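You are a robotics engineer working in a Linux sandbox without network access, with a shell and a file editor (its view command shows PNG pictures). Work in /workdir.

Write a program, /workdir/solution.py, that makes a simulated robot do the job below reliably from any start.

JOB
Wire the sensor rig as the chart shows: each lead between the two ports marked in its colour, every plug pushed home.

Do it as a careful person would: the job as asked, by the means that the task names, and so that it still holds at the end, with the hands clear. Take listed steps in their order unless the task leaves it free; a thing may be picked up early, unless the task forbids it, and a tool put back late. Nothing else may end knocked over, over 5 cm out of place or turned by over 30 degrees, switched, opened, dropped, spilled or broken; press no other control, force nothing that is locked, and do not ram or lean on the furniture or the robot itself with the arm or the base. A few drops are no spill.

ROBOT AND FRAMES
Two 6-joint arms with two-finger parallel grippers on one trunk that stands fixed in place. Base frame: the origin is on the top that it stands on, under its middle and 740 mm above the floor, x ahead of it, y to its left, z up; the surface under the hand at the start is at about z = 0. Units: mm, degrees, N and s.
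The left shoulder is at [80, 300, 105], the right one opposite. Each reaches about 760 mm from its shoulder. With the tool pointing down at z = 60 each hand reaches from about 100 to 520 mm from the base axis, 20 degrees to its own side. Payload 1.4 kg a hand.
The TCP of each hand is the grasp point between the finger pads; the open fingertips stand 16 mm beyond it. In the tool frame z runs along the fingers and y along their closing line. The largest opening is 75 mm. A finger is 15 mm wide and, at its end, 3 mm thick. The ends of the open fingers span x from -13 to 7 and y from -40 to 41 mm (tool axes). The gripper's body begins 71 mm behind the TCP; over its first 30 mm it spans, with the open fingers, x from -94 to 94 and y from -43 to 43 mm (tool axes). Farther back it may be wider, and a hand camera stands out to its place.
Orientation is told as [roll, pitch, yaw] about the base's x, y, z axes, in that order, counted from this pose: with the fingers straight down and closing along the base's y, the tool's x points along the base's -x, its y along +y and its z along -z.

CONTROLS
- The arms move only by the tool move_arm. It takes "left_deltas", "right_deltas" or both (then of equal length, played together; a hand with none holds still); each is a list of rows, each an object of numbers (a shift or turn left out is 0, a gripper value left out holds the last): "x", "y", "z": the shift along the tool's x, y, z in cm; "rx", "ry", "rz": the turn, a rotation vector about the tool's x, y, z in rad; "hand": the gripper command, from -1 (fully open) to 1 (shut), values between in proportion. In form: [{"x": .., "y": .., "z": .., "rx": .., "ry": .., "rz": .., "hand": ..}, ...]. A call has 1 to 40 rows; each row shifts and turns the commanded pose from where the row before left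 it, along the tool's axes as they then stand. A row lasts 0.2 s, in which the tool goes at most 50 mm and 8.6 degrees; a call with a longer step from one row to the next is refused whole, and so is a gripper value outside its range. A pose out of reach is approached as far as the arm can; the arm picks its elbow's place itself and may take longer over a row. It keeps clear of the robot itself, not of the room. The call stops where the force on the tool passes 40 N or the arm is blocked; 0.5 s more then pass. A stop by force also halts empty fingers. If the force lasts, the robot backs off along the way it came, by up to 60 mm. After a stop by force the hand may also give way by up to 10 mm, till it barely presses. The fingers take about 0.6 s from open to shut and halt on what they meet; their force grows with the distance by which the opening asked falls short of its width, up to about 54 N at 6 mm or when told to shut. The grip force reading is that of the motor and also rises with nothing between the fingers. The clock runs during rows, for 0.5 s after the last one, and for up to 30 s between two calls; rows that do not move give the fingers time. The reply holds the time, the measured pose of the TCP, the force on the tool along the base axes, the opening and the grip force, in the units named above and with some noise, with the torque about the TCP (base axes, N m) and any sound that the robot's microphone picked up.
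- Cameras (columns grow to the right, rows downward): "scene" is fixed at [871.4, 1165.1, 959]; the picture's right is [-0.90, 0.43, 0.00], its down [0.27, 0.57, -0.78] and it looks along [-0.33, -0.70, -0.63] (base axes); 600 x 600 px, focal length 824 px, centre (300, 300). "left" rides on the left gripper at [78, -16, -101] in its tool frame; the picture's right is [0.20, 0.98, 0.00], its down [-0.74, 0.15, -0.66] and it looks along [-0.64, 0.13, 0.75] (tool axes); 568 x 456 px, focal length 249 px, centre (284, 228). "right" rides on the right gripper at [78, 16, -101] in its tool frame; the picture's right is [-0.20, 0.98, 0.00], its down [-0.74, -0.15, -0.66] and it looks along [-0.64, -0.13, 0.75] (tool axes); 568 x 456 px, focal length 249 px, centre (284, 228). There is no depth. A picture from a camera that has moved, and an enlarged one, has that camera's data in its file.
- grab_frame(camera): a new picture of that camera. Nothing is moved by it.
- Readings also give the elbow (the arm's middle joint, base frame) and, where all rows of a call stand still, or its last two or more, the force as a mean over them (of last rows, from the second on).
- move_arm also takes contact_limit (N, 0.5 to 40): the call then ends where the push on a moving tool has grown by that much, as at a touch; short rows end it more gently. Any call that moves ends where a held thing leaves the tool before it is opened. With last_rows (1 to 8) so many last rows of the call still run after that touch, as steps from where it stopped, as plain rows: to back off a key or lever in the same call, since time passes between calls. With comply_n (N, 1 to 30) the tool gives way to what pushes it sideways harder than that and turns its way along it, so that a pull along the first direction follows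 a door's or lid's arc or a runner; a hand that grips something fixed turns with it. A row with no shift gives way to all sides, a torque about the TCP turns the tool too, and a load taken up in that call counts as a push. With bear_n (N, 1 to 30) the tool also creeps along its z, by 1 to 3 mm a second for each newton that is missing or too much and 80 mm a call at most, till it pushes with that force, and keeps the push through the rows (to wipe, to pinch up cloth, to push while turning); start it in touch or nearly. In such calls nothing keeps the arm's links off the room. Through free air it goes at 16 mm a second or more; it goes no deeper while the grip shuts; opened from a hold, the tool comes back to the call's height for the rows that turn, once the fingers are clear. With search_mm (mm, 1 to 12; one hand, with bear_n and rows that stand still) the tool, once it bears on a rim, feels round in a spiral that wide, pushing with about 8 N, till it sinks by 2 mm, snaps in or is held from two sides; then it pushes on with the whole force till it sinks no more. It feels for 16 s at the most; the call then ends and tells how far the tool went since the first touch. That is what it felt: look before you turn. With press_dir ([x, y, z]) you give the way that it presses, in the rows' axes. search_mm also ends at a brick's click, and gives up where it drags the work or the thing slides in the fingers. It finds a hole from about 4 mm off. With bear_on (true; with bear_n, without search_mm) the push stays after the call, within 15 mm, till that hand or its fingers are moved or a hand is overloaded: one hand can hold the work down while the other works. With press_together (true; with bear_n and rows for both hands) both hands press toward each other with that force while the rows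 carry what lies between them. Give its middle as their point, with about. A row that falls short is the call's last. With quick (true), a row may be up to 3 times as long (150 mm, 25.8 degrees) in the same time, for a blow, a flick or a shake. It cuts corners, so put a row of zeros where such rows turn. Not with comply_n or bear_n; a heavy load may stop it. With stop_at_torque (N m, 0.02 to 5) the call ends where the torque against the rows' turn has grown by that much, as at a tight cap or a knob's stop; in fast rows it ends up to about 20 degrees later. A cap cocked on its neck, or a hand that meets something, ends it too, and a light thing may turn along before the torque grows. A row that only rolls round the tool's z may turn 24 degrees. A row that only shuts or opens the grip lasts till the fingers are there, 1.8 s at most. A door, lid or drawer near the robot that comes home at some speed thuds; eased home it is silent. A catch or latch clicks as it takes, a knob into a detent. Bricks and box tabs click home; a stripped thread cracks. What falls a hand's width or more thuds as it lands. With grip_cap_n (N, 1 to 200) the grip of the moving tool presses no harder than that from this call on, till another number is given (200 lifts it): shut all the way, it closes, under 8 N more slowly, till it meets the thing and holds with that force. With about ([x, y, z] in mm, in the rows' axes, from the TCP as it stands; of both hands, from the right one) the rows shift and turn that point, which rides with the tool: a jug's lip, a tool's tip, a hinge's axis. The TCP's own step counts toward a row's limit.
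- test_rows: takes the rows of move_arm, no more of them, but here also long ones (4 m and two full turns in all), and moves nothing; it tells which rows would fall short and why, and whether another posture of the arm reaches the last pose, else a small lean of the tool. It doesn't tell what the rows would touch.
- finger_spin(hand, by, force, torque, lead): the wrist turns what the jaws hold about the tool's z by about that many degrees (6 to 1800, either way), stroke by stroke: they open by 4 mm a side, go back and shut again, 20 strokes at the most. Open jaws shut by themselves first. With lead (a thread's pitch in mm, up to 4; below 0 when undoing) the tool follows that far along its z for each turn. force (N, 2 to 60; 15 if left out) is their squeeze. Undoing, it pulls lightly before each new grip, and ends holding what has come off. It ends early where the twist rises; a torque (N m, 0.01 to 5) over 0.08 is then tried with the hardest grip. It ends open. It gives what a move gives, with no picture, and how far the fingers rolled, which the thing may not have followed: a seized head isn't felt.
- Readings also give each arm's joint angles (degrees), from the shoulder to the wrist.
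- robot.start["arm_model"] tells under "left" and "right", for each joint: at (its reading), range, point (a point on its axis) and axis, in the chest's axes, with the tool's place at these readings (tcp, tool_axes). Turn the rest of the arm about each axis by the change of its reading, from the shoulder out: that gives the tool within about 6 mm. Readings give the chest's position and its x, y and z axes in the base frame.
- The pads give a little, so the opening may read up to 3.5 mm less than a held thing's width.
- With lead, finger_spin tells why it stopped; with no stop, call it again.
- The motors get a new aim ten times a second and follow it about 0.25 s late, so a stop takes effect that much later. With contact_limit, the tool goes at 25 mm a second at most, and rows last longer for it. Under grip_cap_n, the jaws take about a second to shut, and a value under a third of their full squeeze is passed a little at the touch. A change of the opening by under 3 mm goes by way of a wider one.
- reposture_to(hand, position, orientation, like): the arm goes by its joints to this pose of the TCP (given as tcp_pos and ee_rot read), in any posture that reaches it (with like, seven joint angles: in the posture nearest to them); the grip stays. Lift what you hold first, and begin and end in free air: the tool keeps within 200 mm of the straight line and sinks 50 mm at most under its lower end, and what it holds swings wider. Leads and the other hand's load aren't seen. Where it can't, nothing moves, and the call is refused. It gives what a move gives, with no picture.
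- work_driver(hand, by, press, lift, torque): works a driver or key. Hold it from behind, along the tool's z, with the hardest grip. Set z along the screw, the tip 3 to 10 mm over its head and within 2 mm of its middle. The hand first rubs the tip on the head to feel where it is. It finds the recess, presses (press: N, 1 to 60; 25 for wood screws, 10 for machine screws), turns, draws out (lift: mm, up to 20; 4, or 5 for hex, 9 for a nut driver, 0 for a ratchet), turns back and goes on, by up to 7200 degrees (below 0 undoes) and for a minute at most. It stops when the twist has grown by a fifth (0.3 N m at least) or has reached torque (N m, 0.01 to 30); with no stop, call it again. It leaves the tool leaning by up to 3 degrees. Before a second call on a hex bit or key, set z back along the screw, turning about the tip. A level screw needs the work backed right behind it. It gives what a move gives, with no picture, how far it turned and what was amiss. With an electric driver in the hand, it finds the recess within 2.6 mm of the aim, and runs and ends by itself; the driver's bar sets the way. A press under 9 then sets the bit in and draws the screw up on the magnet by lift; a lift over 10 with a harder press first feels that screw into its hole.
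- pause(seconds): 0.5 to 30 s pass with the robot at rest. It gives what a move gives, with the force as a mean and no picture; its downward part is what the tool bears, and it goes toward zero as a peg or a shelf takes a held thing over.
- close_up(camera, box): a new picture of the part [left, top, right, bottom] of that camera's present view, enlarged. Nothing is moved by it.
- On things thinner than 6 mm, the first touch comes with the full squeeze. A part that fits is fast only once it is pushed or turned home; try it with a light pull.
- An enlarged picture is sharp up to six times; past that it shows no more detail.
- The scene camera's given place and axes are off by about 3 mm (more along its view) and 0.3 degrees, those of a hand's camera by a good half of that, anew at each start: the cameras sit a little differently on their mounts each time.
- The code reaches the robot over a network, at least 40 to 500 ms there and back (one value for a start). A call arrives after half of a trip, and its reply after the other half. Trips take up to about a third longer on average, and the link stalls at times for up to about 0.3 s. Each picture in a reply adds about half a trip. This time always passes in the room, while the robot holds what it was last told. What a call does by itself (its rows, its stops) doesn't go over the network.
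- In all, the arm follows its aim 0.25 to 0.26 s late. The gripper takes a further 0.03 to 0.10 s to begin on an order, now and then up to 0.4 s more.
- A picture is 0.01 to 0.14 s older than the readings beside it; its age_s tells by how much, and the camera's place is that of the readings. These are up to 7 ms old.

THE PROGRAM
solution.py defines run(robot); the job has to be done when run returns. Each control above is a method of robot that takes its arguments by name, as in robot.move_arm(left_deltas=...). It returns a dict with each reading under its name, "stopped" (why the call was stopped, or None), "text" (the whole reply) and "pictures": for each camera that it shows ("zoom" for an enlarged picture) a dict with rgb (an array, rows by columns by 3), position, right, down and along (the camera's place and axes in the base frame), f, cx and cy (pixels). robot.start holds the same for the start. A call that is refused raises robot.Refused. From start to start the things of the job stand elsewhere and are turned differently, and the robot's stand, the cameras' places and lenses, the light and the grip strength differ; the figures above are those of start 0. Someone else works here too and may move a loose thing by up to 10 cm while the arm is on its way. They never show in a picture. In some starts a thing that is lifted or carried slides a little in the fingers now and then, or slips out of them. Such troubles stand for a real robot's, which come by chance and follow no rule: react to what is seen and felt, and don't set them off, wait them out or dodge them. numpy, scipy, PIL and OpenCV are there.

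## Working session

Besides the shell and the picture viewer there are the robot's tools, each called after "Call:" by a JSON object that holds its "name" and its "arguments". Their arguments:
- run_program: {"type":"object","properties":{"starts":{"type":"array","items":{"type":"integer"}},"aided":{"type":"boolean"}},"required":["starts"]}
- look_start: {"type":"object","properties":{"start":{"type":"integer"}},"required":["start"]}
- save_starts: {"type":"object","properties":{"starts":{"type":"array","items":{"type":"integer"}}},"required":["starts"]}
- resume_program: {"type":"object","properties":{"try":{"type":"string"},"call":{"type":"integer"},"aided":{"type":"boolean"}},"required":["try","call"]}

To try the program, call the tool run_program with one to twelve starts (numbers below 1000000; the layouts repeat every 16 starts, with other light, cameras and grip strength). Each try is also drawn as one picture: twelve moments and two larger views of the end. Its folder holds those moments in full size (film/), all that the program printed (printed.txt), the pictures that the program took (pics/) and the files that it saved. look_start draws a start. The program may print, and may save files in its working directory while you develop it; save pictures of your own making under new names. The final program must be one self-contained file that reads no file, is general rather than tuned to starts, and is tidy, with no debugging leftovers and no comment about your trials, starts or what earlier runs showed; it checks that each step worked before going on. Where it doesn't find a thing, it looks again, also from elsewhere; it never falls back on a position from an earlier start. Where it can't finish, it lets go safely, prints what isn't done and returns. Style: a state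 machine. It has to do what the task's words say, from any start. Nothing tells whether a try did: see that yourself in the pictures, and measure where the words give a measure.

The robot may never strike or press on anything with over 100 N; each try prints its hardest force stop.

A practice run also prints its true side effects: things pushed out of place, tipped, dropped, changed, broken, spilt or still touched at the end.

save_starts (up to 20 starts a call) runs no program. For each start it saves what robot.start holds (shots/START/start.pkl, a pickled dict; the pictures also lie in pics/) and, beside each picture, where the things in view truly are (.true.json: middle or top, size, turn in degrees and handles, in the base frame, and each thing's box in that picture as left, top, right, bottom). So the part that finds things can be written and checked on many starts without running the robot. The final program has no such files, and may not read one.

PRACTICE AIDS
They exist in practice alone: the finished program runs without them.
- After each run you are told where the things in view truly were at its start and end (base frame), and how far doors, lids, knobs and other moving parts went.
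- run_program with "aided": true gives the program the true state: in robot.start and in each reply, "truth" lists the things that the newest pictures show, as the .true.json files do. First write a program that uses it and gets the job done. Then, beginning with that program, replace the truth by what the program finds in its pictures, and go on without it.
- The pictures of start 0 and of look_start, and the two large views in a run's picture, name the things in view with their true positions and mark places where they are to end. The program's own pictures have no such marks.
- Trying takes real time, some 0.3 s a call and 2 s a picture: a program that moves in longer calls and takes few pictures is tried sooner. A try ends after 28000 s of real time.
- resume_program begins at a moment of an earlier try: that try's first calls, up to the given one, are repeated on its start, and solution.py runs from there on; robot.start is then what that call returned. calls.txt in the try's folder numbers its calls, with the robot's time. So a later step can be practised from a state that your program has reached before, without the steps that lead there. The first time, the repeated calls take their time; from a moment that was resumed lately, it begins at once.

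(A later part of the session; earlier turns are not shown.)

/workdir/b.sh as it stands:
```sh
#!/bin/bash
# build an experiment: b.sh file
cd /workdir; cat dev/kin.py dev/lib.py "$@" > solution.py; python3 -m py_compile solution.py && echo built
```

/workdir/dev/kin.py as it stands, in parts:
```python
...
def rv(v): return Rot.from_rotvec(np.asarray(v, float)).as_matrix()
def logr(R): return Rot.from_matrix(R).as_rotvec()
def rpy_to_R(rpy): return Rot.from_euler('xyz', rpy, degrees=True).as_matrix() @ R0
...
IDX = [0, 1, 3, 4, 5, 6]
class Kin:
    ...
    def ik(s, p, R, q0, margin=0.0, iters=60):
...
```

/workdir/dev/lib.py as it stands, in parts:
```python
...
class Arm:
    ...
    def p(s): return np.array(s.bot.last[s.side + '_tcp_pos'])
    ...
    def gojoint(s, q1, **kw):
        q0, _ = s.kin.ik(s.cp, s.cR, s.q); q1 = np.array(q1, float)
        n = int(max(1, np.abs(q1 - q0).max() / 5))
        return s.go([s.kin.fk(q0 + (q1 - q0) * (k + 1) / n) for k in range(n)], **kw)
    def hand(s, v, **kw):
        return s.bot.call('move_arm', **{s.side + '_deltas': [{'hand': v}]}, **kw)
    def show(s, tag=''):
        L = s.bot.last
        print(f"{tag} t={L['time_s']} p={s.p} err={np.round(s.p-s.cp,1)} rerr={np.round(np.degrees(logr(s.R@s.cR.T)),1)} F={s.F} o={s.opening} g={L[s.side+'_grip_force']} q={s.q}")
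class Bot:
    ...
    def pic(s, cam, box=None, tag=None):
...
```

View /workdir/v/a.png

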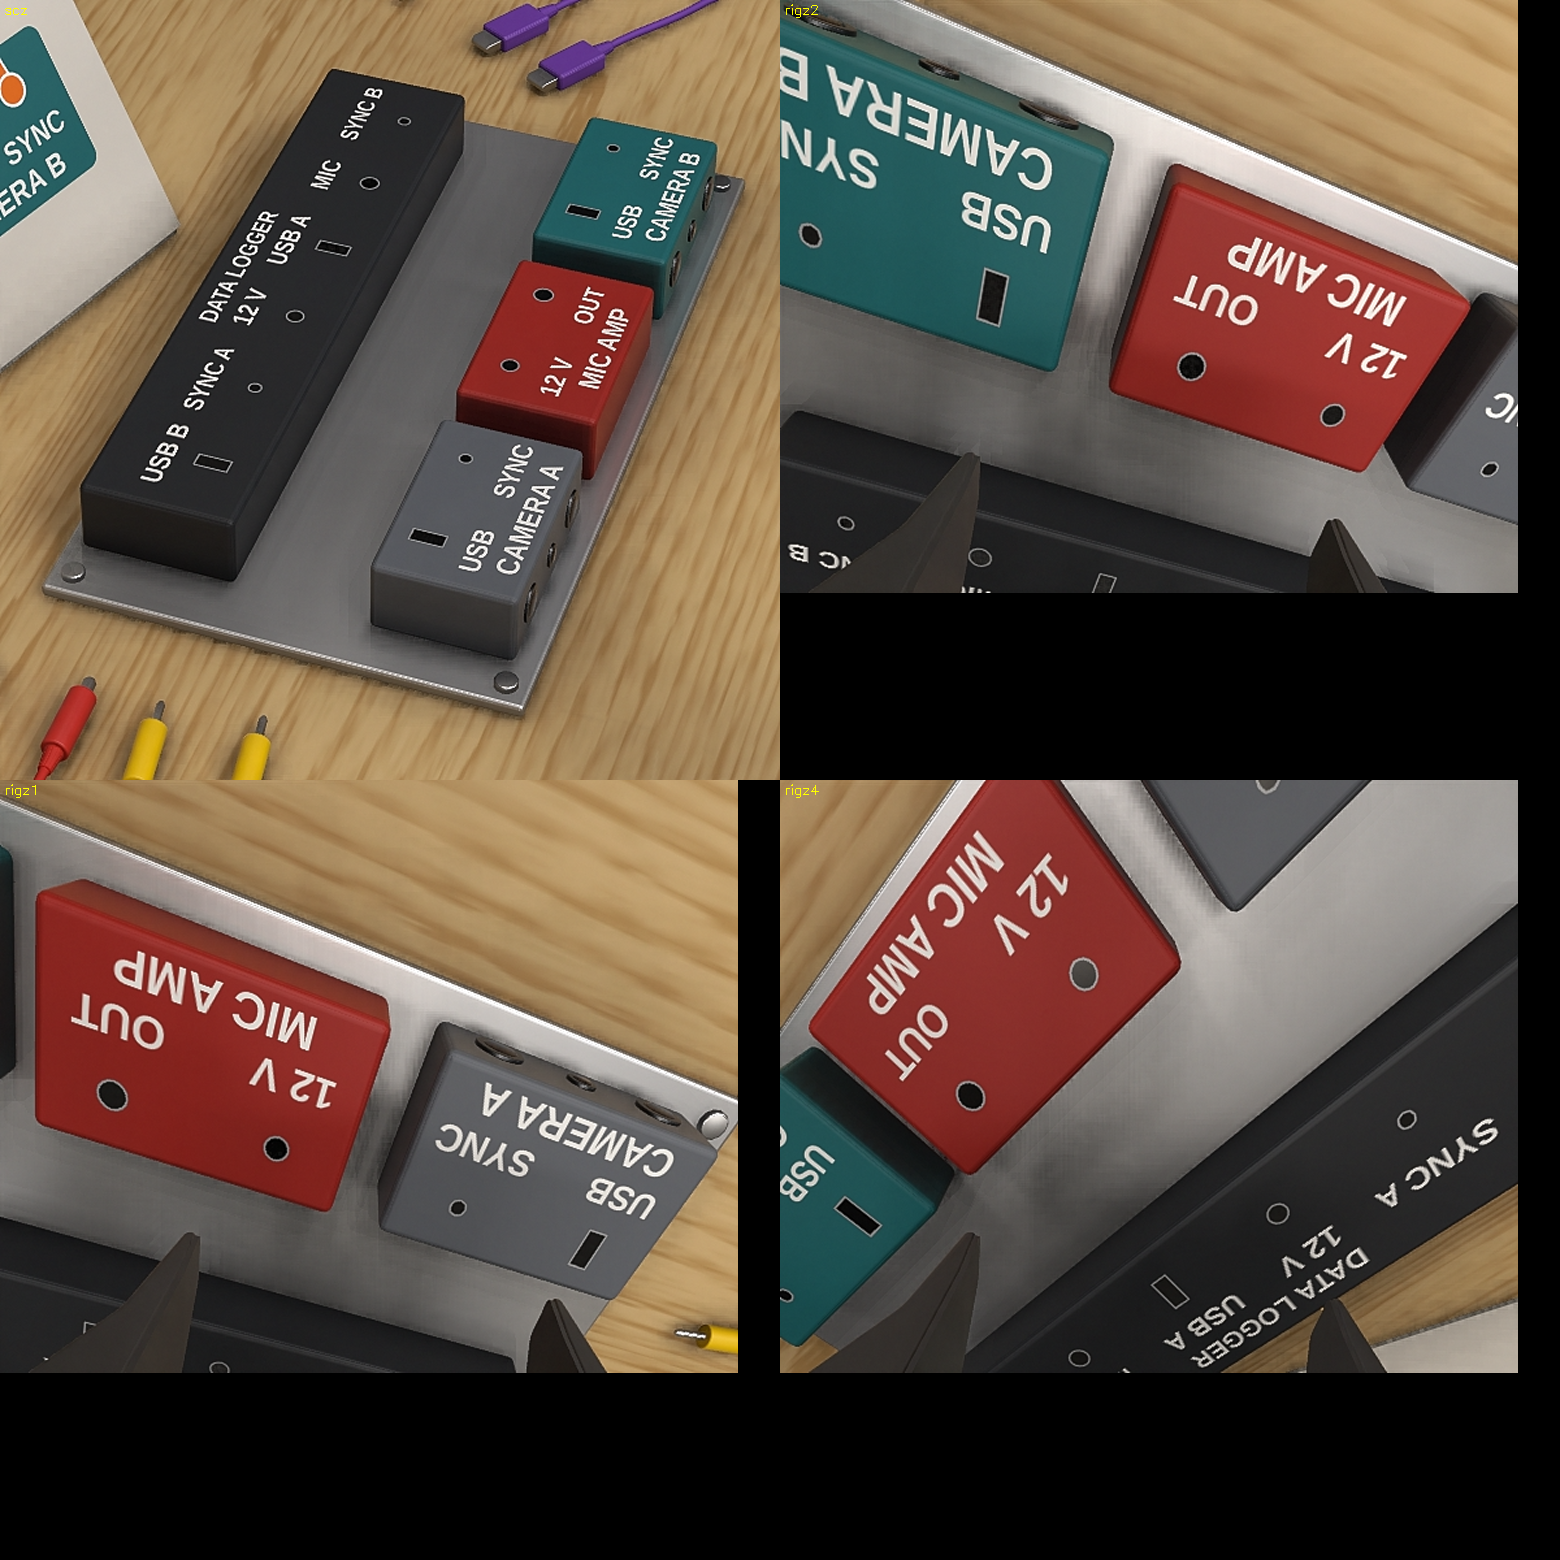

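```bash
cd /workdir; cat > dev/an.py <<'EOF'
import numpy as np, pickle, cv2, json, sys
sys.path.insert(0,'/workdir/dev')
from kin import *
np.set_printoptions(precision=2, suppress=True, linewidth=160)
def load(f): return pickle.load(open(f,'rb'))
def unit(v): v=np.asarray(v,float); return v/np.linalg.norm(v)
def project(P, X):
    d = np.asarray(X, float) - P['position']; z = d @ P['along']
    return np.stack([P['cx'] + P['f'] * (d @ P['right']) / z, P['cy'] + P['f'] * (d @ P['down']) / z], -1)
def ray(P,u): return P['along']+(u[0]-P['cx'])/P['f']*P['right']+(u[1]-P['cy'])/P['f']*P['down']
def onz(P,u,z): d=ray(P,u); return P['position']+d*(z-P['position'][2])/d[2]
def ortho(P,o,ex,ey,xs,ys):
    X=o+xs[None,:,None]*ex+ys[:,None,None]*ey
    u=project(P,X).astype(np.float32)-0.5
    return cv2.remap(P['rgb'],u[...,0],u[...,1],cv2.INTER_LINEAR)
EOF
python3 - <<'EOF'
import sys; sys.path.insert(0,'/workdir/dev')
from an import *
P=load('runs/004_start0/scz.pkl')
s=1/1.3
pl=[onz(P,np.array(u)*s,0) for u in [(43,595),(523,716),(745,186)]]
print(pl, np.linalg.norm(pl[0]-pl[1]),np.linalg.norm(pl[2]-pl[1]))
b=onz(P,np.array((515,660))*s,4); 
for z in (26,28,30,32,34): print(z,onz(P,np.array((516,603))*s,z)-b)
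b=onz(P,np.array((236,582))*s,4); 
for z in (26,28,30,32,34): print(z,onz(P,np.array((237,523))*s,z)-b)
ex=unit(pl[2]-pl[1]); ey=np.cross([0,0,1],ex); c=(pl[0]+pl[2])/2
print(c,ex,ey)
for z in (32,):
  for n,u in dict(usbB=(212,463),syncA=(255,388),v12=(295,316),usbA=(333,248),mic=(369,183),syncB=(404,121),cA_usb=(427,538),cA_sync=(465,458),amp12=(510,365),out=(543,295),cB_usb=(583,211),cB_sync=(613,148),l0=(81,487),l1=(237,523),l2=(465,96),l3=(331,69),a0=(371,569),a1=(516,603),a2=(583,451),a3=(442,420),m0=(457,392),m1=(596,423),m2=(654,287),m3=(521,260),b0=(533,235),b1=(664,262),b2=(717,141),b3=(591,118)).items():
    X=onz(P,np.array(u)*s,z)-c; print(n, np.round([X@ex,X@ey],1),end='; ')
EOF
```

```text
[array([561.72, 247.91,   0.  ]), array([419.41, 388.  ,   0.  ]), array([172.05, 139.69,   0.  ])] 199.69862227558247 350.489379819294
26 [-3.97 -8.32 22.  ]
28 [-2.98 -6.59 24.  ]
30 [-1.98 -4.85 26.  ]
32 [-0.98 -3.12 28.  ]
34 [ 0.01 -1.38 30.  ]
26 [-5.19 -9.66 22.  ]
28 [-4.36 -7.74 24.  ]
30 [-3.54 -5.82 26.  ]
32 [-2.71 -3.9  28.  ]
34 [-1.88 -1.97 30.  ]
[366.89 193.8    0.  ] [-0.71 -0.71  0.  ] [ 0.71 -0.71  0.  ]
usbB [-113.1   51. ]; syncA [-64.6  50.6]; v12 [-15.7  50.7]; usbA [32.8 50.7]; mic [81.4 50.8]; syncB [130.2  50.7]; cA_usb [-125.4  -44.3]; cA_sync [-76.3 -44.3]; amp12 [-15.6 -44.6]; out [ 32.7 -44.5]; cB_usb [ 93.9 -44.5]; cB_sync [142.4 -44.6]; l0 [-143.7   95.3]; l1 [-142.4   29.2]; l2 [157.7  30.3]; l3 [157.   95.5]; a0 [-149.1  -29.1]; a1 [-148.1  -87.8]; a2 [-56.4 -88. ]; a3 [-57.6 -28.4]; m0 [-39.1 -28.9]; m1 [-38.3 -88.3]; m2 [ 53.7 -87.8]; m3 [ 52.2 -28.7]; b0 [ 70.4 -28.6]; b1 [ 71.5 -87.4]; b2 [163.1 -87.5]; b3 [160.8 -29. ]; 
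```

```bash
cd /workdir; cat >> dev/an.py <<'EOF'
from scipy.optimize import least_squares
def camR(P):
    U,_,V=np.linalg.svd(np.array([P['right'],P['down'],P['along']]).T); return U@V
def withpose(P,R,t):
    Q=dict(P); Q['position']=np.array(t,float); Q['right'],Q['down'],Q['along']=R.T; return Q
def pnp(P,X,u,loss=1.0):
    R,t=camR(P),np.array(P['position'],float)
    f=lambda x:(project(withpose(P,rv(x[:3]/200)@R,t+x[3:]),X)-u).ravel()
    r=least_squares(f,np.zeros(6),loss='cauchy',f_scale=loss)
    return withpose(P,rv(r.x[:3]/200)@R,t+r.x[3:]), np.linalg.norm(r.fun.reshape(-1,2),axis=1)
PORTS=np.array([(x,45) for x in (-120,-72,-24,24,72,120)]+[(x,-49) for x in (-132,-84,-24,24,84,132)],float)
EOF
python3 - <<'EOF'
import sys; sys.path.insert(0,'/workdir/dev')
from an import *
P=load('runs/004_start0/scz.pkl')
s=1/1.3
u=np.array([(212,463),(255,388),(295,316),(333,248),(369,183),(404,121),(427,538),(465,458),(510,365),(543,295),(583,211),(613,148)])*s+0.4
for z in (34,35,36,38):
    W=np.array([onz(P,a,z) for a in u])
    def f(x):
        M=PORTS*[x[3],x[4]]; return (M@rv([0,0,x[2]])[:2,:2].T+x[:2]-W[:,:2]).ravel()
    r=least_squares(f,[367,194,-2.36,1,1]); print(z,np.round(r.x,4),np.abs(r.fun).max())
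z=36; W=np.array([onz(P,a,z) for a in u]); r=least_squares(f,[367,194,-2.36,1,1])
RR=rv([0,0,r.x[2]]); o=np.r_[r.x[:2],z]; pickle.dump((RR,o),open('dev/rig0.pkl','wb'))
res=0.25; xs=np.arange(-180,180,res); ys=np.arange(110,-110,-res)
T=ortho(P,o,RR[:,0],RR[:,1],xs,ys); cv2.imwrite('v/a.png',T[...,::-1])
sift=cv2.SIFT_create()
kT,dT=sift.detectAndCompute(T.min(2),None)
for k in range(6):
  for n in (f'rig{k}',f'rigz{k}'):
    Q0=load(f'runs/004_start0/{n}.pkl'); Q=Q0
    for it,thr in enumerate((30,4,2)):
        I=ortho(Q,o,RR[:,0],RR[:,1],xs,ys)
        kI,dI=sift.detectAndCompute(I.min(2),None)
        a=np.array([p.pt for p in kI]); b=np.array([p.pt for p in kT])
        D=np.linalg.norm(dI[:,None]-dT[None],axis=2)+1e4*(np.linalg.norm(a[:,None]-b[None],axis=2)>thr/res)
        j=D.argmin(1); ok=D.min(1)<250; a=a[ok]; b=b[j[ok]]
        H,m=cv2.findHomography(a,b,cv2.RANSAC,3); m=m.ravel()>0; a=a[m]; b=b[m]
        w=lambda p:o+(xs[0]+p[:,:1]*res)*RR[:,0]+(ys[0]-p[:,1:]*res)*RR[:,1]
        Q,e=pnp(Q,w(b),project(Q,w(a)))
    print(n,len(a),np.median(e).round(2),'dpos',Q['position']-Q0['position'],'drot',np.degrees(logr(camR(Q)@camR(Q0).T)),'cam',np.degrees(logr(camR(Q0).T@camR(Q))))
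EOF
```

```text
bash:  1156 Killed                     python3 - <<'EOF'
import sys; sys.path.insert(0,'/workdir/dev')
from an import *
P=load('runs/004_start0/scz.pkl')
s=1/1.3
u=np.array([(212,463),(255,388),(295,316),(333,248),(369,183),(404,121),(427,538),(465,458),(510,365),(543,295),(583,211),(613,148)])*s+0.4
for z in (34,35,36,38):
    W=np.array([onz(P,a,z) for a in u])
    def f(x):
        M=PORTS*[x[3],x[4]]; return (M@rv([0,0,x[2]])[:2,:2].T+x[:2]-W[:,:2]).ravel()
    r=least_squares(f,[367,194,-2.36,1,1]); print(z,np.round(r.x,4),np.abs(r.fun).max())
z=36; W=np.array([onz(P,a,z) for a in u]); r=least_squares(f,[367,194,-2.36,1,1])
RR=rv([0,0,r.x[2]]); o=np.r_[r.x[:2],z]; pickle.dump((RR,o),open('dev/rig0.pkl','wb'))
res=0.25; xs=np.arange(-180,180,res); ys=np.arange(110,-110,-res)
T=ortho(P,o,RR[:,0],RR[:,1],xs,ys); cv2.imwrite('v/a.png',T[...,::-1])
sift=cv2.SIFT_create()
kT,dT=sift.detectAndCompute(T.min(2),None)
for k in range(6):
  for n in (f'rig{k}',f'rigz{k}'):
    Q0=load(f'runs/004_start0/{n}.pkl'); Q=Q0
    for it,thr in enumerate((30,4,2)):
        I=ortho(Q,o,RR[:,0],RR[:,1],xs,ys)
        kI,dI=sift.detectAndCompute(I.min(2),None)
        a=np.array([p.pt for p in kI]); b=np.array([p.pt for p in kT])
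        D=np.linalg.norm(dI[:,None]-dT[None],axis=2)+1e4*(np.linalg.norm(a[:,None]-b[None],axis=2)>thr/res)
        j=D.argmin(1); ok=D.min(1)<250; a=a[ok]; b=b[j[ok]]
        H,m=cv2.findHomography(a,b,cv2.RANSAC,3); m=m.ravel()>0; a=a[m]; b=b[m]
        w=lambda p:o+(xs[0]+p[:,:1]*res)*RR[:,0]+(ys[0]-p[:,1:]*res)*RR[:,1]
        Q,e=pnp(Q,w(b),project(Q,w(a)))
    print(n,len(a),np.median(e).round(2),'dpos',Q['position']-Q0['position'],'drot',np.degrees(logr(camR(Q)@camR(Q0).T)),'cam',np.degrees(logr(camR(Q0).T@camR(Q))))
EOF
```

View /workdir/v/a.png

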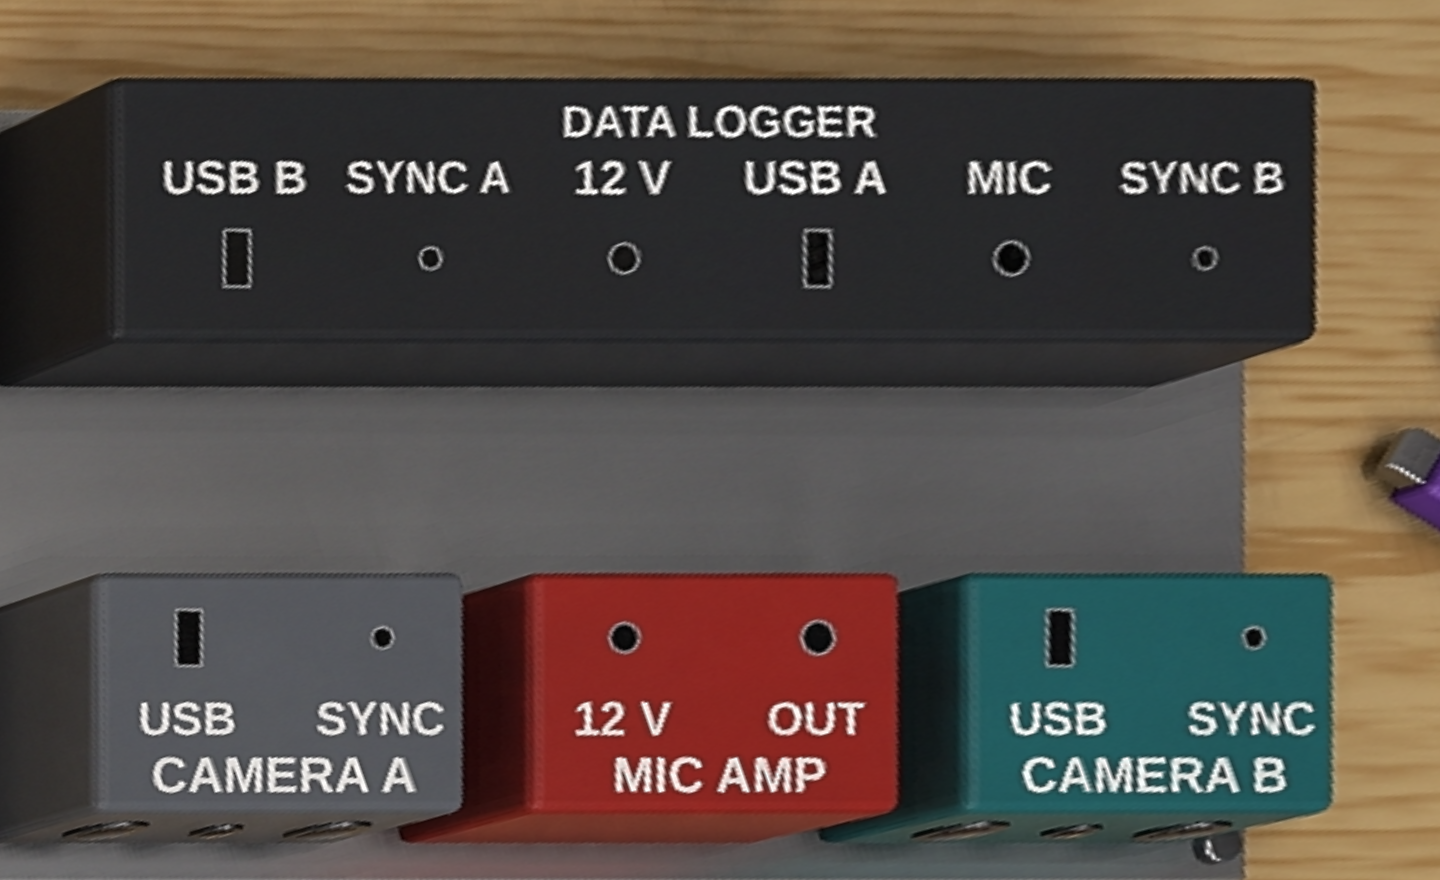

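```bash
cd /workdir; cat >> dev/an.py <<'EOF'
from scipy.spatial.distance import cdist
class SiftRig:
    def __init__(s,T,res=0.25):
        s.res=res; s.xs=np.arange(-180,180,res); s.ys=np.arange(110,-110,-res); s.sift=cv2.SIFT_create(3000)
        m=np.zeros(T.shape[:2],np.uint8); m[90:330,125:1300]=1; m[590:805,110:1325]=1
        k,s.d=s.sift.detectAndCompute(T.min(2),m); s.b=np.array([p.pt for p in k])
    def __call__(s,Q,RR,o,thrs=(30,4,2)):
        for thr in thrs:
            I=ortho(Q,o,RR[:,0],RR[:,1],s.xs,s.ys)
            kI,dI=s.sift.detectAndCompute(I.min(2),None)
            a=np.array([p.pt for p in kI])
            D=cdist(dI,s.d)+1e4*(cdist(a,s.b)>thr/s.res)
            j=D.argmin(1); ok=D.min(1)<250; a=a[ok]; b=s.b[j[ok]]
            H,m=cv2.findHomography(a,b,cv2.RANSAC,3); m=m.ravel()>0; a=a[m]; b=b[m]
            w=lambda p:o+(s.xs[0]+p[:,:1]*s.res)*RR[:,0]+(s.ys[0]-p[:,1:]*s.res)*RR[:,1]
            Q,e=pnp(Q,w(b),project(Q,w(a)))
        return Q,e
EOF
python3 - <<'EOF'
import sys; sys.path.insert(0,'/workdir/dev')
from an import *
P=load('runs/004_start0/scz.pkl')
s=1/1.3
u=np.array([(212,463),(255,388),(295,316),(333,248),(369,183),(404,121),(427,538),(465,458),(510,365),(543,295),(583,211),(613,148)])*s+0.4
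for z in (34,36,38):
    W=np.array([onz(P,a,z) for a in u])
    def f(x):
        M=PORTS*[x[3],x[4]]; return (M@rv([0,0,x[2]])[:2,:2].T+x[:2]-W[:,:2]).ravel()
    r=least_squares(f,[367,194,-2.36,1,1]); print(z,['%.4f'%v for v in r.x],np.abs(r.fun).max())
RR,o=load('dev/rig0.pkl')
res=0.25; xs=np.arange(-180,180,res); ys=np.arange(110,-110,-res)
T=ortho(P,o,RR[:,0],RR[:,1],xs,ys); cv2.imwrite('dev/T0.png',T[...,::-1])
S=SiftRig(T)
for k in range(6):
  for n in (f'rig{k}',f'rigz{k}'):
    Q0=load(f'runs/004_start0/{n}.pkl'); Q,e=S(Q0,RR,o)
    print(n,len(e),np.median(e).round(2),'dpos',Q['position']-Q0['position'],'drot',np.degrees(logr(camR(Q)@camR(Q0).T)),'cam',np.degrees(logr(camR(Q0).T@camR(Q))))
EOF
```

```text
34 ['365.5552', '186.6009', '-2.3547', '1.0112', '1.0102'] 0.3588324179341953
36 ['366.6490', '188.7166', '-2.3547', '1.0090', '1.0081'] 0.3580565639155111
38 ['367.7427', '190.8323', '-2.3547', '1.0069', '1.0059'] 0.35728070954837676
rig0 252 0.21 dpos [-10.    -8.53  -1.4 ] drot [ 0.26 -0.43  2.78] cam [-0.25  2.17 -1.8 ]
rigz0 183 0.32 dpos [-10.25  -7.48  -1.64] drot [-0.02 -0.51  2.71] cam [-0.46  1.96 -1.88]
rig1 372 0.24 dpos [-10.79  -9.01  -1.96] drot [ 0.23 -0.6   2.73] cam [-0.43  2.16 -1.72]
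rigz1 294 0.41 dpos [-9.75 -9.53 -1.39] drot [ 0.42 -0.28  2.67] cam [-0.06  2.14 -1.67]
rig2 410 0.22 dpos [-11.19 -10.33  -2.87] drot [ 0.44 -0.73  2.78] cam [-0.46  2.38 -1.6 ]
rigz2 282 0.43 dpos [-10.81 -10.03  -2.77] drot [ 0.38 -0.63  2.75] cam [-0.4   2.29 -1.65]
rig3 367 0.28 dpos [-11.38 -11.47  -3.75] drot [ 0.56 -0.78  2.75] cam [-0.45  2.47 -1.49]
rigz3 214 0.54 dpos [-11.25 -10.91  -3.76] drot [ 0.41 -0.75  2.76] cam [-0.49  2.36 -1.59]
rig4 366 0.24 dpos [-14.29  -5.8   -0.63] drot [ 0.55 -0.66  2.55] cam [ 0.54  2.18 -1.48]
rigz4 370 0.38 dpos [-14.37  -5.86  -0.46] drot [ 0.59 -0.68  2.57] cam [ 0.58  2.21 -1.49]
rig5 196 0.21 dpos [-2.25 -7.87 -1.74] drot [ 0.2  -0.62  2.55] cam [-0.55  1.41 -2.15]
rigz5 245 0.34 dpos [-2.11 -8.   -1.64] drot [ 0.23 -0.57  2.52] cam [-0.54  1.44 -2.09]
```

```bash
cd /workdir; cat > dev/t_rig.py <<'EOF'
import sys,time; sys.path.insert(0,'/workdir/dev')
from an import *
T=cv2.imread('dev/T0.png')[...,::-1].copy(); S=SiftRig(T)
def coarse(P):
    res=4; xs=np.arange(-150,900,res); ys=np.arange(-350,700,res)
    I=ortho(P,np.array([0,0,36.]),np.array([1.,0,0]),np.array([0,1.,0]),xs,ys).astype(np.float32)+6
    r,g,b=I[...,0],I[...,1],I[...,2]
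    red=((r>2.2*g)&(r>2.2*b)).astype(np.float32); teal=((g>1.7*r)&(b>1.6*r)&(g>0.8*b)).astype(np.float32)
    v=I.max(2); sat=1-I.min(2)/v
    dark=((v<70)&(v>8)&(sat<0.3)).astype(np.float32); grey=((sat<0.25)&(v>=60)).astype(np.float32)
    k=np.arange(-200,201,res); gx,gy=np.meshgrid(k,k); best=(-1,)
    for yaw in np.radians(np.arange(-180,180,3)):
        X=gx*np.cos(yaw)+gy*np.sin(yaw); Y=-gx*np.sin(yaw)+gy*np.cos(yaw)
        box=lambda x0,x1,y0,y1:((X>x0)&(X<x1)&(Y>y0)&(Y<y1)).astype(np.float32)
        s=cv2.filter2D(red,-1,box(-46,46,-93,-33),borderType=0)+cv2.filter2D(teal,-1,box(62,154,-93,-33),borderType=0)+0.4*cv2.filter2D(dark,-1,box(-150,150,25,90)-box(-150,150,-25,10),borderType=0)+0.3*cv2.filter2D(grey,-1,box(-154,-62,-93,-33)+box(-150,150,-25,10),borderType=0)
        j=np.unravel_index(s.argmax(),s.shape)
        if s[j]>best[0]: best=(s[j],xs[j[1]],ys[j[0]],yaw)
    return best
out={}; ims=[]
for i in range(16):
    P=load(f'shots/{i}/start.pkl')['pictures']['scene']
    t=time.time(); s,x,y,yaw=coarse(P)
    RR=rv([0,0,yaw]); o=np.array([x,y,36.]); out[i]=(RR,o)
    print(i,round(s),x,y,np.degrees(yaw).round(),round(time.time()-t,1))
    ims.append(ortho(P,o,RR[:,0],RR[:,1],np.arange(-190,190,1.),np.arange(120,-120,-1.)))
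pickle.dump(out,open('dev/rigs.pkl','wb'))
cv2.imwrite('v/a.png',np.vstack([np.hstack(ims[k*4:k*4+4]) for k in range(4)])[...,::-1])
# chart corners
for i,c in {1:[(258,224),(462,250),(493,113),(260,93)],7:[(276,186),(424,272),(495,186),(324,56)],13:[(309,226),(481,320),(525,218),(348,122)],8:[(332,176),(442,291),(545,202),(396,64)]}.items():
    P=load(f'shots/{i}/start.pkl')['pictures']['scene']; RR,o=out[i]
    a,b=onz(P,c[0],0),onz(P,c[1],0); e=unit(b-a)
    r=[]
    for base,u in ((b,c[2]),(a,c[3])):
        d=ray(P,u); r.append(P['position']+d*((base-P['position'])@e)/(d@e))
    print(i,[np.round(RR.T@(p-o)+[0,0,36]) for p in (a,b,*r)])
EOF
python3 dev/t_rig.py
```

```text
0 902 370 194 -135.0 4.5
1 987 526 -70 -132.0 4.6
2 944 370 190 -135.0 4.5
3 1200 366 226 -129.0 4.9
4 1019 606 -70 -126.0 4.6
5 1009 534 -82 -132.0 4.8
6 1032 602 -26 -126.0 6.6
7 1066 374 194 -135.0 4.7
8 906 302 126 -135.0 4.7
9 1076 366 198 -135.0 4.2
10 1189 366 210 -129.0 4.5
11 1063 306 138 -135.0 4.8
12 1142 366 198 -135.0 4.6
13 971 518 -98 -141.0 4.7
14 1201 378 198 -135.0 4.6
15 1216 306 130 -135.0 5.1
1 [array([-223., -118.,    0.]), array([ 199., -129.,    0.]), array([204.,  46., 226.]), array([-220.,   -2.,  285.])]
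7 [array([-276.,  176.,    0.]), array([147., 170.,   0.]), array([ 143., -118.,  776.]), array([-273.,  380.,  242.])]
13 [array([-215., -143.,    0.]), array([248., -79.,   0.]), array([ 157.,  586., -541.]), array([-236.,   15.,  229.])]
8 [array([-225.,  227.,    0.]), array([169., 194.,   0.]), array([196., 515.,  49.]), array([-212.,  376.,  273.])]
```

View /workdir/v/a.png

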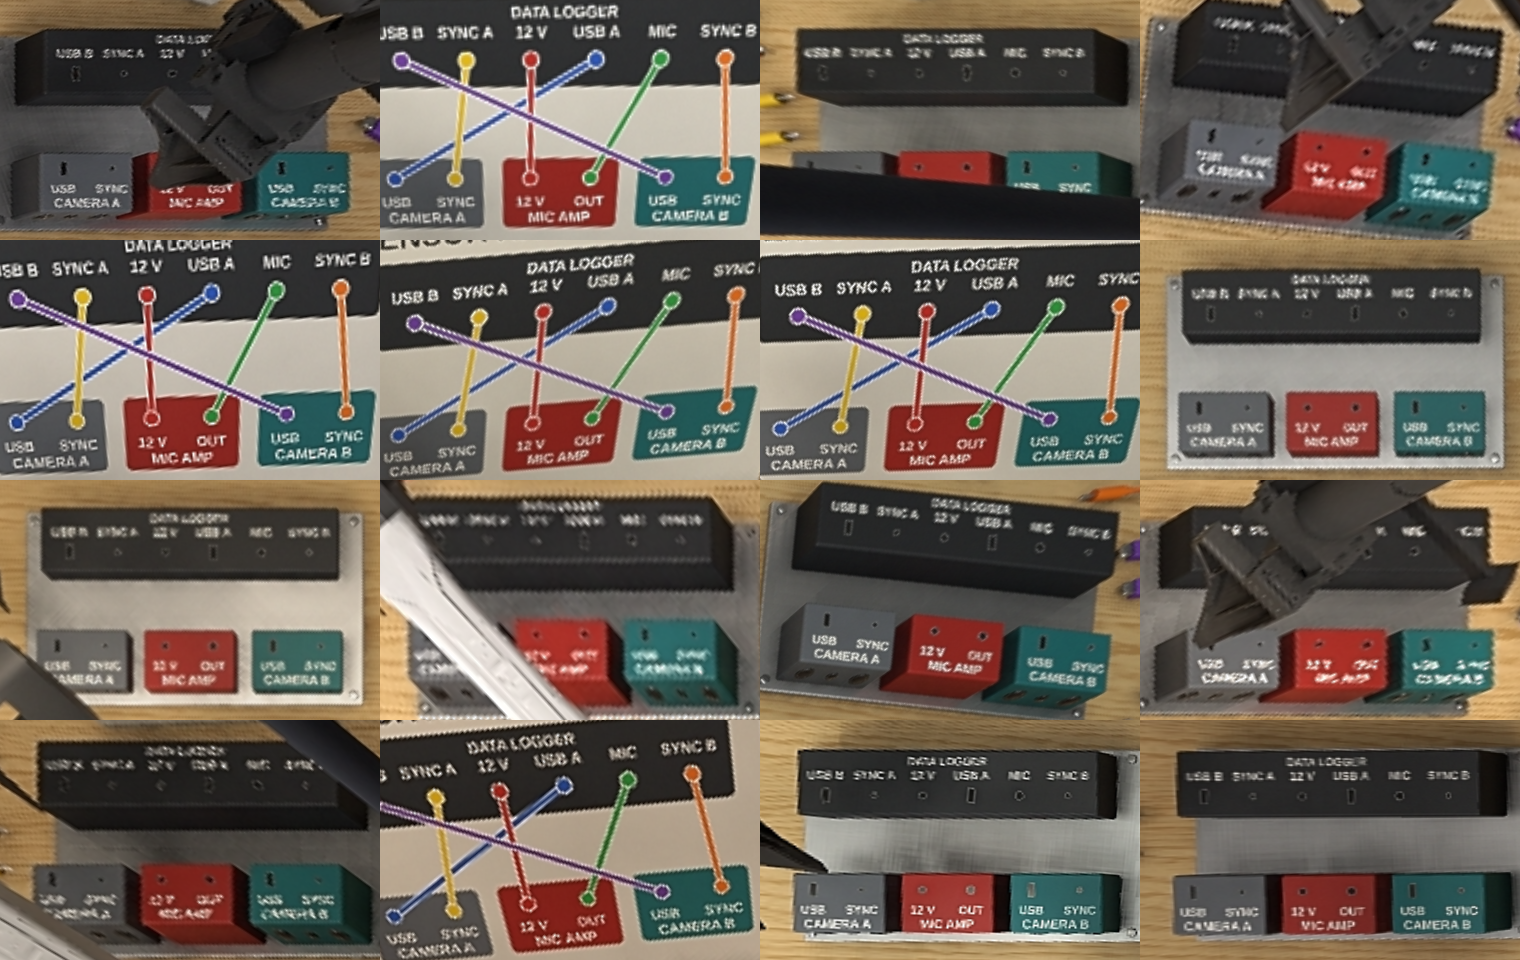

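```bash
cd /workdir; cat > dev/gen_cal.py <<'EOF'
import sys; sys.path.insert(0,'/workdir/dev')
from an import *
st=load('shots/0/start.pkl'); K=Kin(st['arm_model']['left']); RR,o=load('dev/rig0.pkl')
P=st['pictures']['left']; R=rpy_to_R(st['left_ee_rot']); cR=R.T@camR(P); cp=R.T@(P['position']-st['left_tcp_pos']); print(cR,cp)
rng=np.random.default_rng(0); qs=[]
pts=np.array([(x,y,z) for x,z in ((7,16),(-13,16),(-100,-45),(-100,-100),(20,-45),(20,-100)) for y in (-60,60)]+[(78,-16,-101),(95,-16,-90),(-120,0,-160)],float)
W=np.array([o+RR@[x,y,0] for x in np.arange(-140,141,20) for y in (-80,-60,45,70)])
while len(qs)<36:
    p=o+RR@[rng.uniform(-260,260),rng.uniform(-170,60),rng.uniform(50,130)]
    R=rpy_to_R([rng.uniform(-35,35),rng.uniform(-45,15),0])@rv([0,0,rng.uniform(-2.2,2.2)])
    q,e=K.ik(p,R,K.at,5)
    if e>0.5: continue
    X=(p+pts@R.T-o)@RR
    if X[:,2].min()<35 or (X[:,1]-0.4*X[:,2]).max()>130: continue
    C=withpose(P,R@cR,p+R@cp); u=project(C,W); vis=(u[:,0]>0)&(u[:,0]<568)&(u[:,1]>0)&(u[:,1]<220)&((W-C['position'])@C['along']>0)
    if vis.mean()<0.6: continue
    qs.append(q)
qs=np.array(qs); order=[]; cur=K.at; left=list(range(len(qs)))
while left:
    j=min(left,key=lambda k:np.abs(qs[k]-cur).max()); left.remove(j); order.append(j); cur=qs[j]
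qs=qs[order].round(0); print(qs.min(0),qs.max(0))
open('dev/e2.py','w').write(f'''QS={qs.tolist()}
def run(robot):
    import time
    B = Bot(robot); L = B.L
    L.hand(0.7)
    for k,q in enumerate(QS):
        L.gojoint(q, still=1)
        B.pic('left', None, f'c{{k}}')
    q=np.array(QS[-1]); k=len(QS)
    for j in range(6):
        for s in (1,-1):
            L.gojoint(q+s*4*np.eye(6)[j]); L.gojoint(q, still=1); L.show(f'{{j}} {{s}}')
            B.pic('left', None, f'c{{k}}'); k+=1
''')
EOF
python3 dev/gen_cal.py; ./b.sh dev/e2.py
```

```text
[[ 0.2  -0.74 -0.64]
 [ 0.98  0.15  0.13]
 [ 0.   -0.66  0.75]] [  78.21  -15.13 -101.07]
[-31. -47.  77.  37.  42. -94.] [ 88.  26. 144.  78. 126. 102.]
built
```

Call:
{"name": "run_program", "arguments": {"starts": [0,16]}}

```text
start 0: the program ran to its end; ended at 142 s after 109 calls; force stops 0; side effects: none; picture: runs/005_start0/film.png
truly, at the start (base frame, mm): blue lead middle [433.0, 585.0, 3.0]; blue plug middle [380.0, 481.0, 5.0], turned -18.0 degrees; blue plug middle [418.0, 469.0, 5.0], turned -18.0 degrees; yellow lead middle [617.0, 454.0, 3.0]; yellow plug middle [531.0, 371.0, 6.0], turned -37.0 degrees; yellow plug middle [563.0, 347.0, 6.0], turned -37.0 degrees; red lead middle [678.0, 392.0, 3.0]; red plug middle [584.0, 321.0, 6.0], turned -43.0 degrees; red plug middle [613.0, 294.0, 6.0], turned -43.0 degrees; green lead middle [10.0, 70.0, 3.0]; green plug middle [90.0, 171.0, 7.0], turned -47.0 degrees; green plug middle [117.0, 141.0, 7.0], turned -47.0 degrees; purple lead middle [98.0, -18.0, 3.0]; purple plug middle [206.0, 29.0, 5.0], turned -76.0 degrees; purple plug middle [215.0, -10.0, 5.0], turned -76.0 degrees; orange lead middle [145.0, -150.0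, 3.0]
truly, at the end (base frame, mm): blue lead middle [433.0, 585.0, 3.0]; blue plug middle [380.0, 481.0, 5.0], turned -18.0 degrees; blue plug middle [418.0, 469.0, 5.0], turned -18.0 degrees; yellow lead middle [617.0, 454.0, 3.0]; yellow plug middle [531.0, 371.0, 6.0], turned -37.0 degrees; yellow plug middle [563.0, 347.0, 6.0], turned -37.0 degrees; red lead middle [678.0, 392.0, 3.0]; red plug middle [584.0, 321.0, 6.0], turned -43.0 degrees; red plug middle [613.0, 294.0, 6.0], turned -43.0 degrees; green lead middle [10.0, 70.0, 3.0]; green plug middle [90.0, 171.0, 7.0], turned -47.0 degrees; purple lead middle [98.0, -18.0, 3.0]; purple plug middle [206.0, 29.0, 5.0], turned -76.0 degrees; purple plug middle [215.0, -10.0, 5.0], turned -76.0 degrees; orange lead middle [145.0, -150.0, 3.0]; orange plug middle [233.0, -70.0, 6.0], turned -57.0 degrees
2  94.2] err=[0. 0. 0.] rerr=[0. 0. 0.] F=[-0.1 -0.5 -0.4] o=11.3 g=0.1 q=[  5.  -40.8 139.   57.   82.4   4.1]
  ! left None ["row 1 (row 1: the arm would meet the robot's body; short by 7.0 mm and 7.0 degrees)"]
  ! left None ["row 1 (row 1: the arm would meet the robot's body; short by 8.0 mm and 7.0 degrees)"]
2 -1 t=125.9 p=[215.9 261.2  94.2] err=[0. 0. 0.] rerr=[0. 0. 0.] F=[-0.5 -1.1 -1.1] o=11.3 g=0.0 q=[  5.  -40.8 139.   57.   82.4   4.1]
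  ! left None ["row 1 (row 1: the arm would meet the robot's body; short by 9.0 mm and 7.0 degrees)"]
  ! left None ["row 1 (row 1: the arm would meet the robot's body; short by 8.0 mm and 7.0 degrees)"]
3 1 t=128.6 p=[215.9 261.2  94.3] err=[0. 0. 0.] rerr=[0. 0. 0.] F=[-0.1 -0.1 -0.6] o=11.3 g=0.1 q=[  5.  -40.8 139.   57.   82.4   4.1]
  ! left None ["row 1 (row 1: the arm would meet the robot's body; short by 7.0 mm and 7.0 degrees)"]
  ! left None ["row 1 (row 1: the arm would meet the robot's body; short by 8.0 mm and 7.0 degrees)"]
3 -1 t=131.2 p=[215.9 261.2  94.3] err=[0. 0. 0.] rerr=[0. 0. 0.] F=[-0.1  0.4 -1.7] o=11.3 g=0.1 q=[  5.  -40.8 139.   57.   82.4   4.1]
  ! left None ["row 1 (row 1: the arm would meet the robot's body; short by 7.0 mm and 7.0 degrees)"]
  ! left None ["row 1 (row 1: the arm would meet the robot's body; short by 8.0 mm and 7.0 degrees)"]
4 1 t=133.9 p=[215.9 261.   94.5] err=[0. 0. 0.] rerr=[0. 0. 0.] F=[0.2 0.1 0.2] o=11.3 g=0.0 q=[  5.  -40.8 139.   57.   82.4   4.1]
  ! left None ["row 1 (row 1: the arm would meet the robot's body; short by 8.0 mm and 7.0 degrees)"]
  ! left None ["row 1 (row 1: the arm would meet the robot's body; short by 8.0 mm and 7.0 degrees)"]
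4 -1 t=136.5 p=[215.9 261.   94.5] err=[0. 0. 0.] rerr=[0. 0. 0.] F=[-0.5  0.  -1.4] o=11.3 g=0.0 q=[  5.  -40.8 139.   57.   82.4   4.1]
  ! left None ["row 1 (row 1: the arm would meet the robot's body; short by 8.0 mm and 6.0 degrees)"]
  ! left None ["row 1 (row 1: the arm would meet the robot's body; short by 8.0 mm and 7.0 degrees)"]
5 1 t=139.1 p=[215.9 261.   94.6] err=[0. 0. 0.] rerr=[0. 0. 0.] F=[-0.1  0.5 -1.7] o=11.3 g=0.1 q=[  5.  -40.8 139.   57.   82.4   4.1]
  ! left None ["row 1 (row 1: the arm would meet the robot's body; short by 8.0 mm and 7.0 degrees)"]
  ! left None ["row 1 (row 1: the arm would meet the robot's body; short by 8.0 mm and 7.0 degrees)"]
5 -1 t=141.8 p=[215.9 261.   94.6] err=[0. 0. 0.] rerr=[0. 0. 0.] F=[ 0.4 -0.4 -1.2] o=11.3 g=0.0 q=[  5.  -40.8 139.   57.   82.4   4.1]

start 16: the program ran to its end; ended at 107 s after 109 calls; force stops 0; side effects: none; picture: runs/005_start16/film.png
truly, at the start (base frame, mm): blue lead middle [433.0, 585.0, 3.0]; blue plug middle [380.0, 481.0, 5.0], turned -18.0 degrees; blue plug middle [418.0, 469.0, 5.0], turned -18.0 degrees; yellow lead middle [617.0, 454.0, 3.0]; yellow plug middle [531.0, 371.0, 6.0], turned -37.0 degrees; yellow plug middle [563.0, 347.0, 6.0], turned -37.0 degrees; red lead middle [678.0, 392.0, 3.0]; red plug middle [584.0, 321.0, 6.0], turned -43.0 degrees; red plug middle [613.0, 294.0, 6.0], turned -43.0 degrees; green lead middle [10.0, 70.0, 3.0]; green plug middle [90.0, 171.0, 7.0], turned -47.0 degrees; green plug middle [117.0, 141.0, 7.0], turned -47.0 degrees; purple lead middle [98.0, -18.0, 3.0]; purple plug middle [206.0, 29.0, 5.0], turned -76.0 degrees; purple plug middle [215.0, -10.0, 5.0], turned -76.0 degrees; orange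 lead middle [145.0, -150.0, 3.0]
truly, at the end (base frame, mm): blue lead middle [433.0, 585.0, 3.0]; blue plug middle [380.0, 481.0, 5.0], turned -18.0 degrees; blue plug middle [418.0, 469.0, 5.0], turned -18.0 degrees; yellow lead middle [617.0, 454.0, 3.0]; yellow plug middle [531.0, 371.0, 6.0], turned -37.0 degrees; yellow plug middle [563.0, 347.0, 6.0], turned -37.0 degrees; red lead middle [678.0, 392.0, 3.0]; red plug middle [584.0, 321.0, 6.0], turned -43.0 degrees; red plug middle [613.0, 294.0, 6.0], turned -43.0 degrees; green lead middle [10.0, 70.0, 3.0]; green plug middle [90.0, 171.0, 7.0], turned -47.0 degrees; purple lead middle [98.0, -18.0, 3.0]; purple plug middle [206.0, 29.0, 5.0], turned -76.0 degrees; purple plug middle [215.0, -10.0, 5.0], turned -76.0 degrees; orange lead middle [145.0, -150.0, 3.0]; orange plug middle [233.0, -70.0, 6.0], turned -57.0 degrees
261.1  94.5] err=[0. 0. 0.] rerr=[0. 0. 0.] F=[-0.8  0.3 -0.5] o=11.1 g=0.2 q=[  4.8 -41.2 139.2  56.7  82.4   4.5]
  ! left None ["row 1 (row 1: the arm would meet the robot's body; short by 7.0 mm and 7.0 degrees)"]
  ! left None ["row 1 (row 1: the arm would meet the robot's body; short by 8.0 mm and 7.0 degrees)"]
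2 -1 t=96.5 p=[216.3 261.1  94.5] err=[0. 0. 0.] rerr=[0. 0. 0.] F=[-1.1  0.7 -0.3] o=11.1 g=0.1 q=[  4.8 -41.2 139.2  56.7  82.4   4.5]
  ! left None ["row 1 (row 1: the arm would meet the robot's body; short by 10.0 mm and 7.0 degrees)"]
  ! left None ["row 1 (row 1: the arm would meet the robot's body; short by 8.0 mm and 7.0 degrees)"]
3 1 t=98.3 p=[216.3 261.   94.5] err=[0. 0. 0.] rerr=[0. 0. 0.] F=[-0.6  0.3 -1.2] o=11.1 g=0.1 q=[  4.8 -41.2 139.2  56.7  82.4   4.5]
  ! left None ["row 1 (row 1: the arm would meet the robot's body; short by 7.0 mm and 7.0 degrees)"]
  ! left None ["row 1 (row 1: the arm would meet the robot's body; short by 7.0 mm and 7.0 degrees)"]
3 -1 t=100.0 p=[216.3 261.   94.6] err=[0. 0. 0.] rerr=[0. 0. 0.] F=[-0.7  1.  -0.4] o=11.1 g=0.1 q=[  4.8 -41.2 139.2  56.7  82.4   4.5]
  ! left None ["row 1 (row 1: the arm would meet the robot's body; short by 8.0 mm and 7.0 degrees)"]
  ! left None ["row 1 (row 1: the arm would meet the robot's body; short by 8.0 mm and 7.0 degrees)"]
4 1 t=101.8 p=[216.3 261.   94.6] err=[0. 0. 0.] rerr=[0. 0. 0.] F=[0.1 1.3 1. ] o=11.1 g=0.1 q=[  4.8 -41.2 139.2  56.7  82.4   4.5]
  ! left None ["row 1 (row 1: the arm would meet the robot's body; short by 9.0 mm and 7.0 degrees)"]
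  ! left None ["row 1 (row 1: the arm would meet the robot's body; short by 8.0 mm and 7.0 degrees)"]
4 -1 t=103.5 p=[216.3 261.   94.6] err=[0. 0. 0.] rerr=[0. 0. 0.] F=[ 0.3  0.3 -0.8] o=11.1 g=0.0 q=[  4.8 -41.2 139.2  56.7  82.4   4.5]
  ! left None ["row 1 (row 1: the arm would meet the robot's body; short by 8.0 mm and 6.0 degrees)"]
  ! left None ["row 1 (row 1: the arm would meet the robot's body; short by 9.0 mm and 7.0 degrees)"]
5 1 t=105.3 p=[216.4 261.   94.6] err=[0. 0. 0.] rerr=[0. 0. 0.] F=[-0.6  0.7  0.8] o=11.1 g=0.1 q=[  4.8 -41.2 139.2  56.7  82.4   4.5]
  ! left None ["row 1 (row 1: the arm would meet the robot's body; short by 7.0 mm and 7.0 degrees)"]
  ! left None ["row 1 (row 1: the arm would meet the robot's body; short by 9.0 mm and 7.0 degrees)"]
5 -1 t=107.0 p=[216.4 261.   94.7] err=[0. 0. 0.] rerr=[0. 0. 0.] F=[0.5 1.  0.2] o=11.1 g=0.1 q=[  4.8 -41.2 139.2  56.7  82.4   4.5]
```

```bash
cd /workdir; grep -c '!' runs/005_start0/printed.txt; head -8 runs/005_start0/printed.txt | cut -c1-200; cat > dev/t_cal.py <<'EOF'
import sys; sys.path.insert(0,'/workdir/dev')
from an import *
T=cv2.imread('dev/T0.png')[...,::-1].copy(); S=SiftRig(T); RR,o=load('dev/rig0.pkl')
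for run in sys.argv[1:]:
    D=[]; last=None
    for k in range(48):
        P=load(f'{run}/c{k}.pkl'); q=np.array(P['state']['left_joint angles'])[IDX]
        if last is not None and np.abs(q-last).max()<1 and k<36: continue
        if k>37: continue
        last=q
        try: Q,e=S(P,RR,o,(40,4,2))
        except Exception as ex: print(k,'fail'); continue
        dp=Q['position']-P['position']; dr=np.degrees(logr(camR(Q)@camR(P).T))
        if len(e)>60: 
            P['rgb']=Q['rgb']=None; D.append((q,P,Q,len(e)))
    print(run,len(D)); pickle.dump(D,open(f'{run}/cal.pkl','wb'))
EOF
python3 dev/t_cal.py runs/005_start0 runs/005_start16
```

```text
27
  ! left None ["row 19 (row 19: the arm would meet the robot's body; short by 4.0 mm and 5.0 degrees)"]
  ! left None ["row 1 (row 1: the arm would meet the robot's body; short by 1.0 mm and 3.0 degrees)"]
  ! left None ["row 1 (row 1: the arm would meet the robot's body; short by 8.0 mm and 7.0 degrees)"]
  ! left None ["row 1 (row 1: the arm would meet the robot's body; short by 8.0 mm and 7.0 degrees)"]
  ! left None ["row 1 (row 1: the arm would meet the robot's body; short by 8.0 mm and 7.0 degrees)"]
0 1 t=112.5 p=[215.7 261.2  93.9] err=[0. 0. 0.] rerr=[0. 0. 0.] F=[-0.1  0.9 -0.7] o=11.3 g=0.1 q=[  5.  -40.8 139.1  57.   82.4   4.1]
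  ! left None ["row 1 (row 1: the arm would meet the robot's body; short by 8.0 mm and 7.0 degrees)"]
  ! left None ["row 1 (row 1: the arm would meet the robot's body; short by 8.0 mm and 7.0 degrees)"]
runs/005_start0 36
runs/005_start16 32
```

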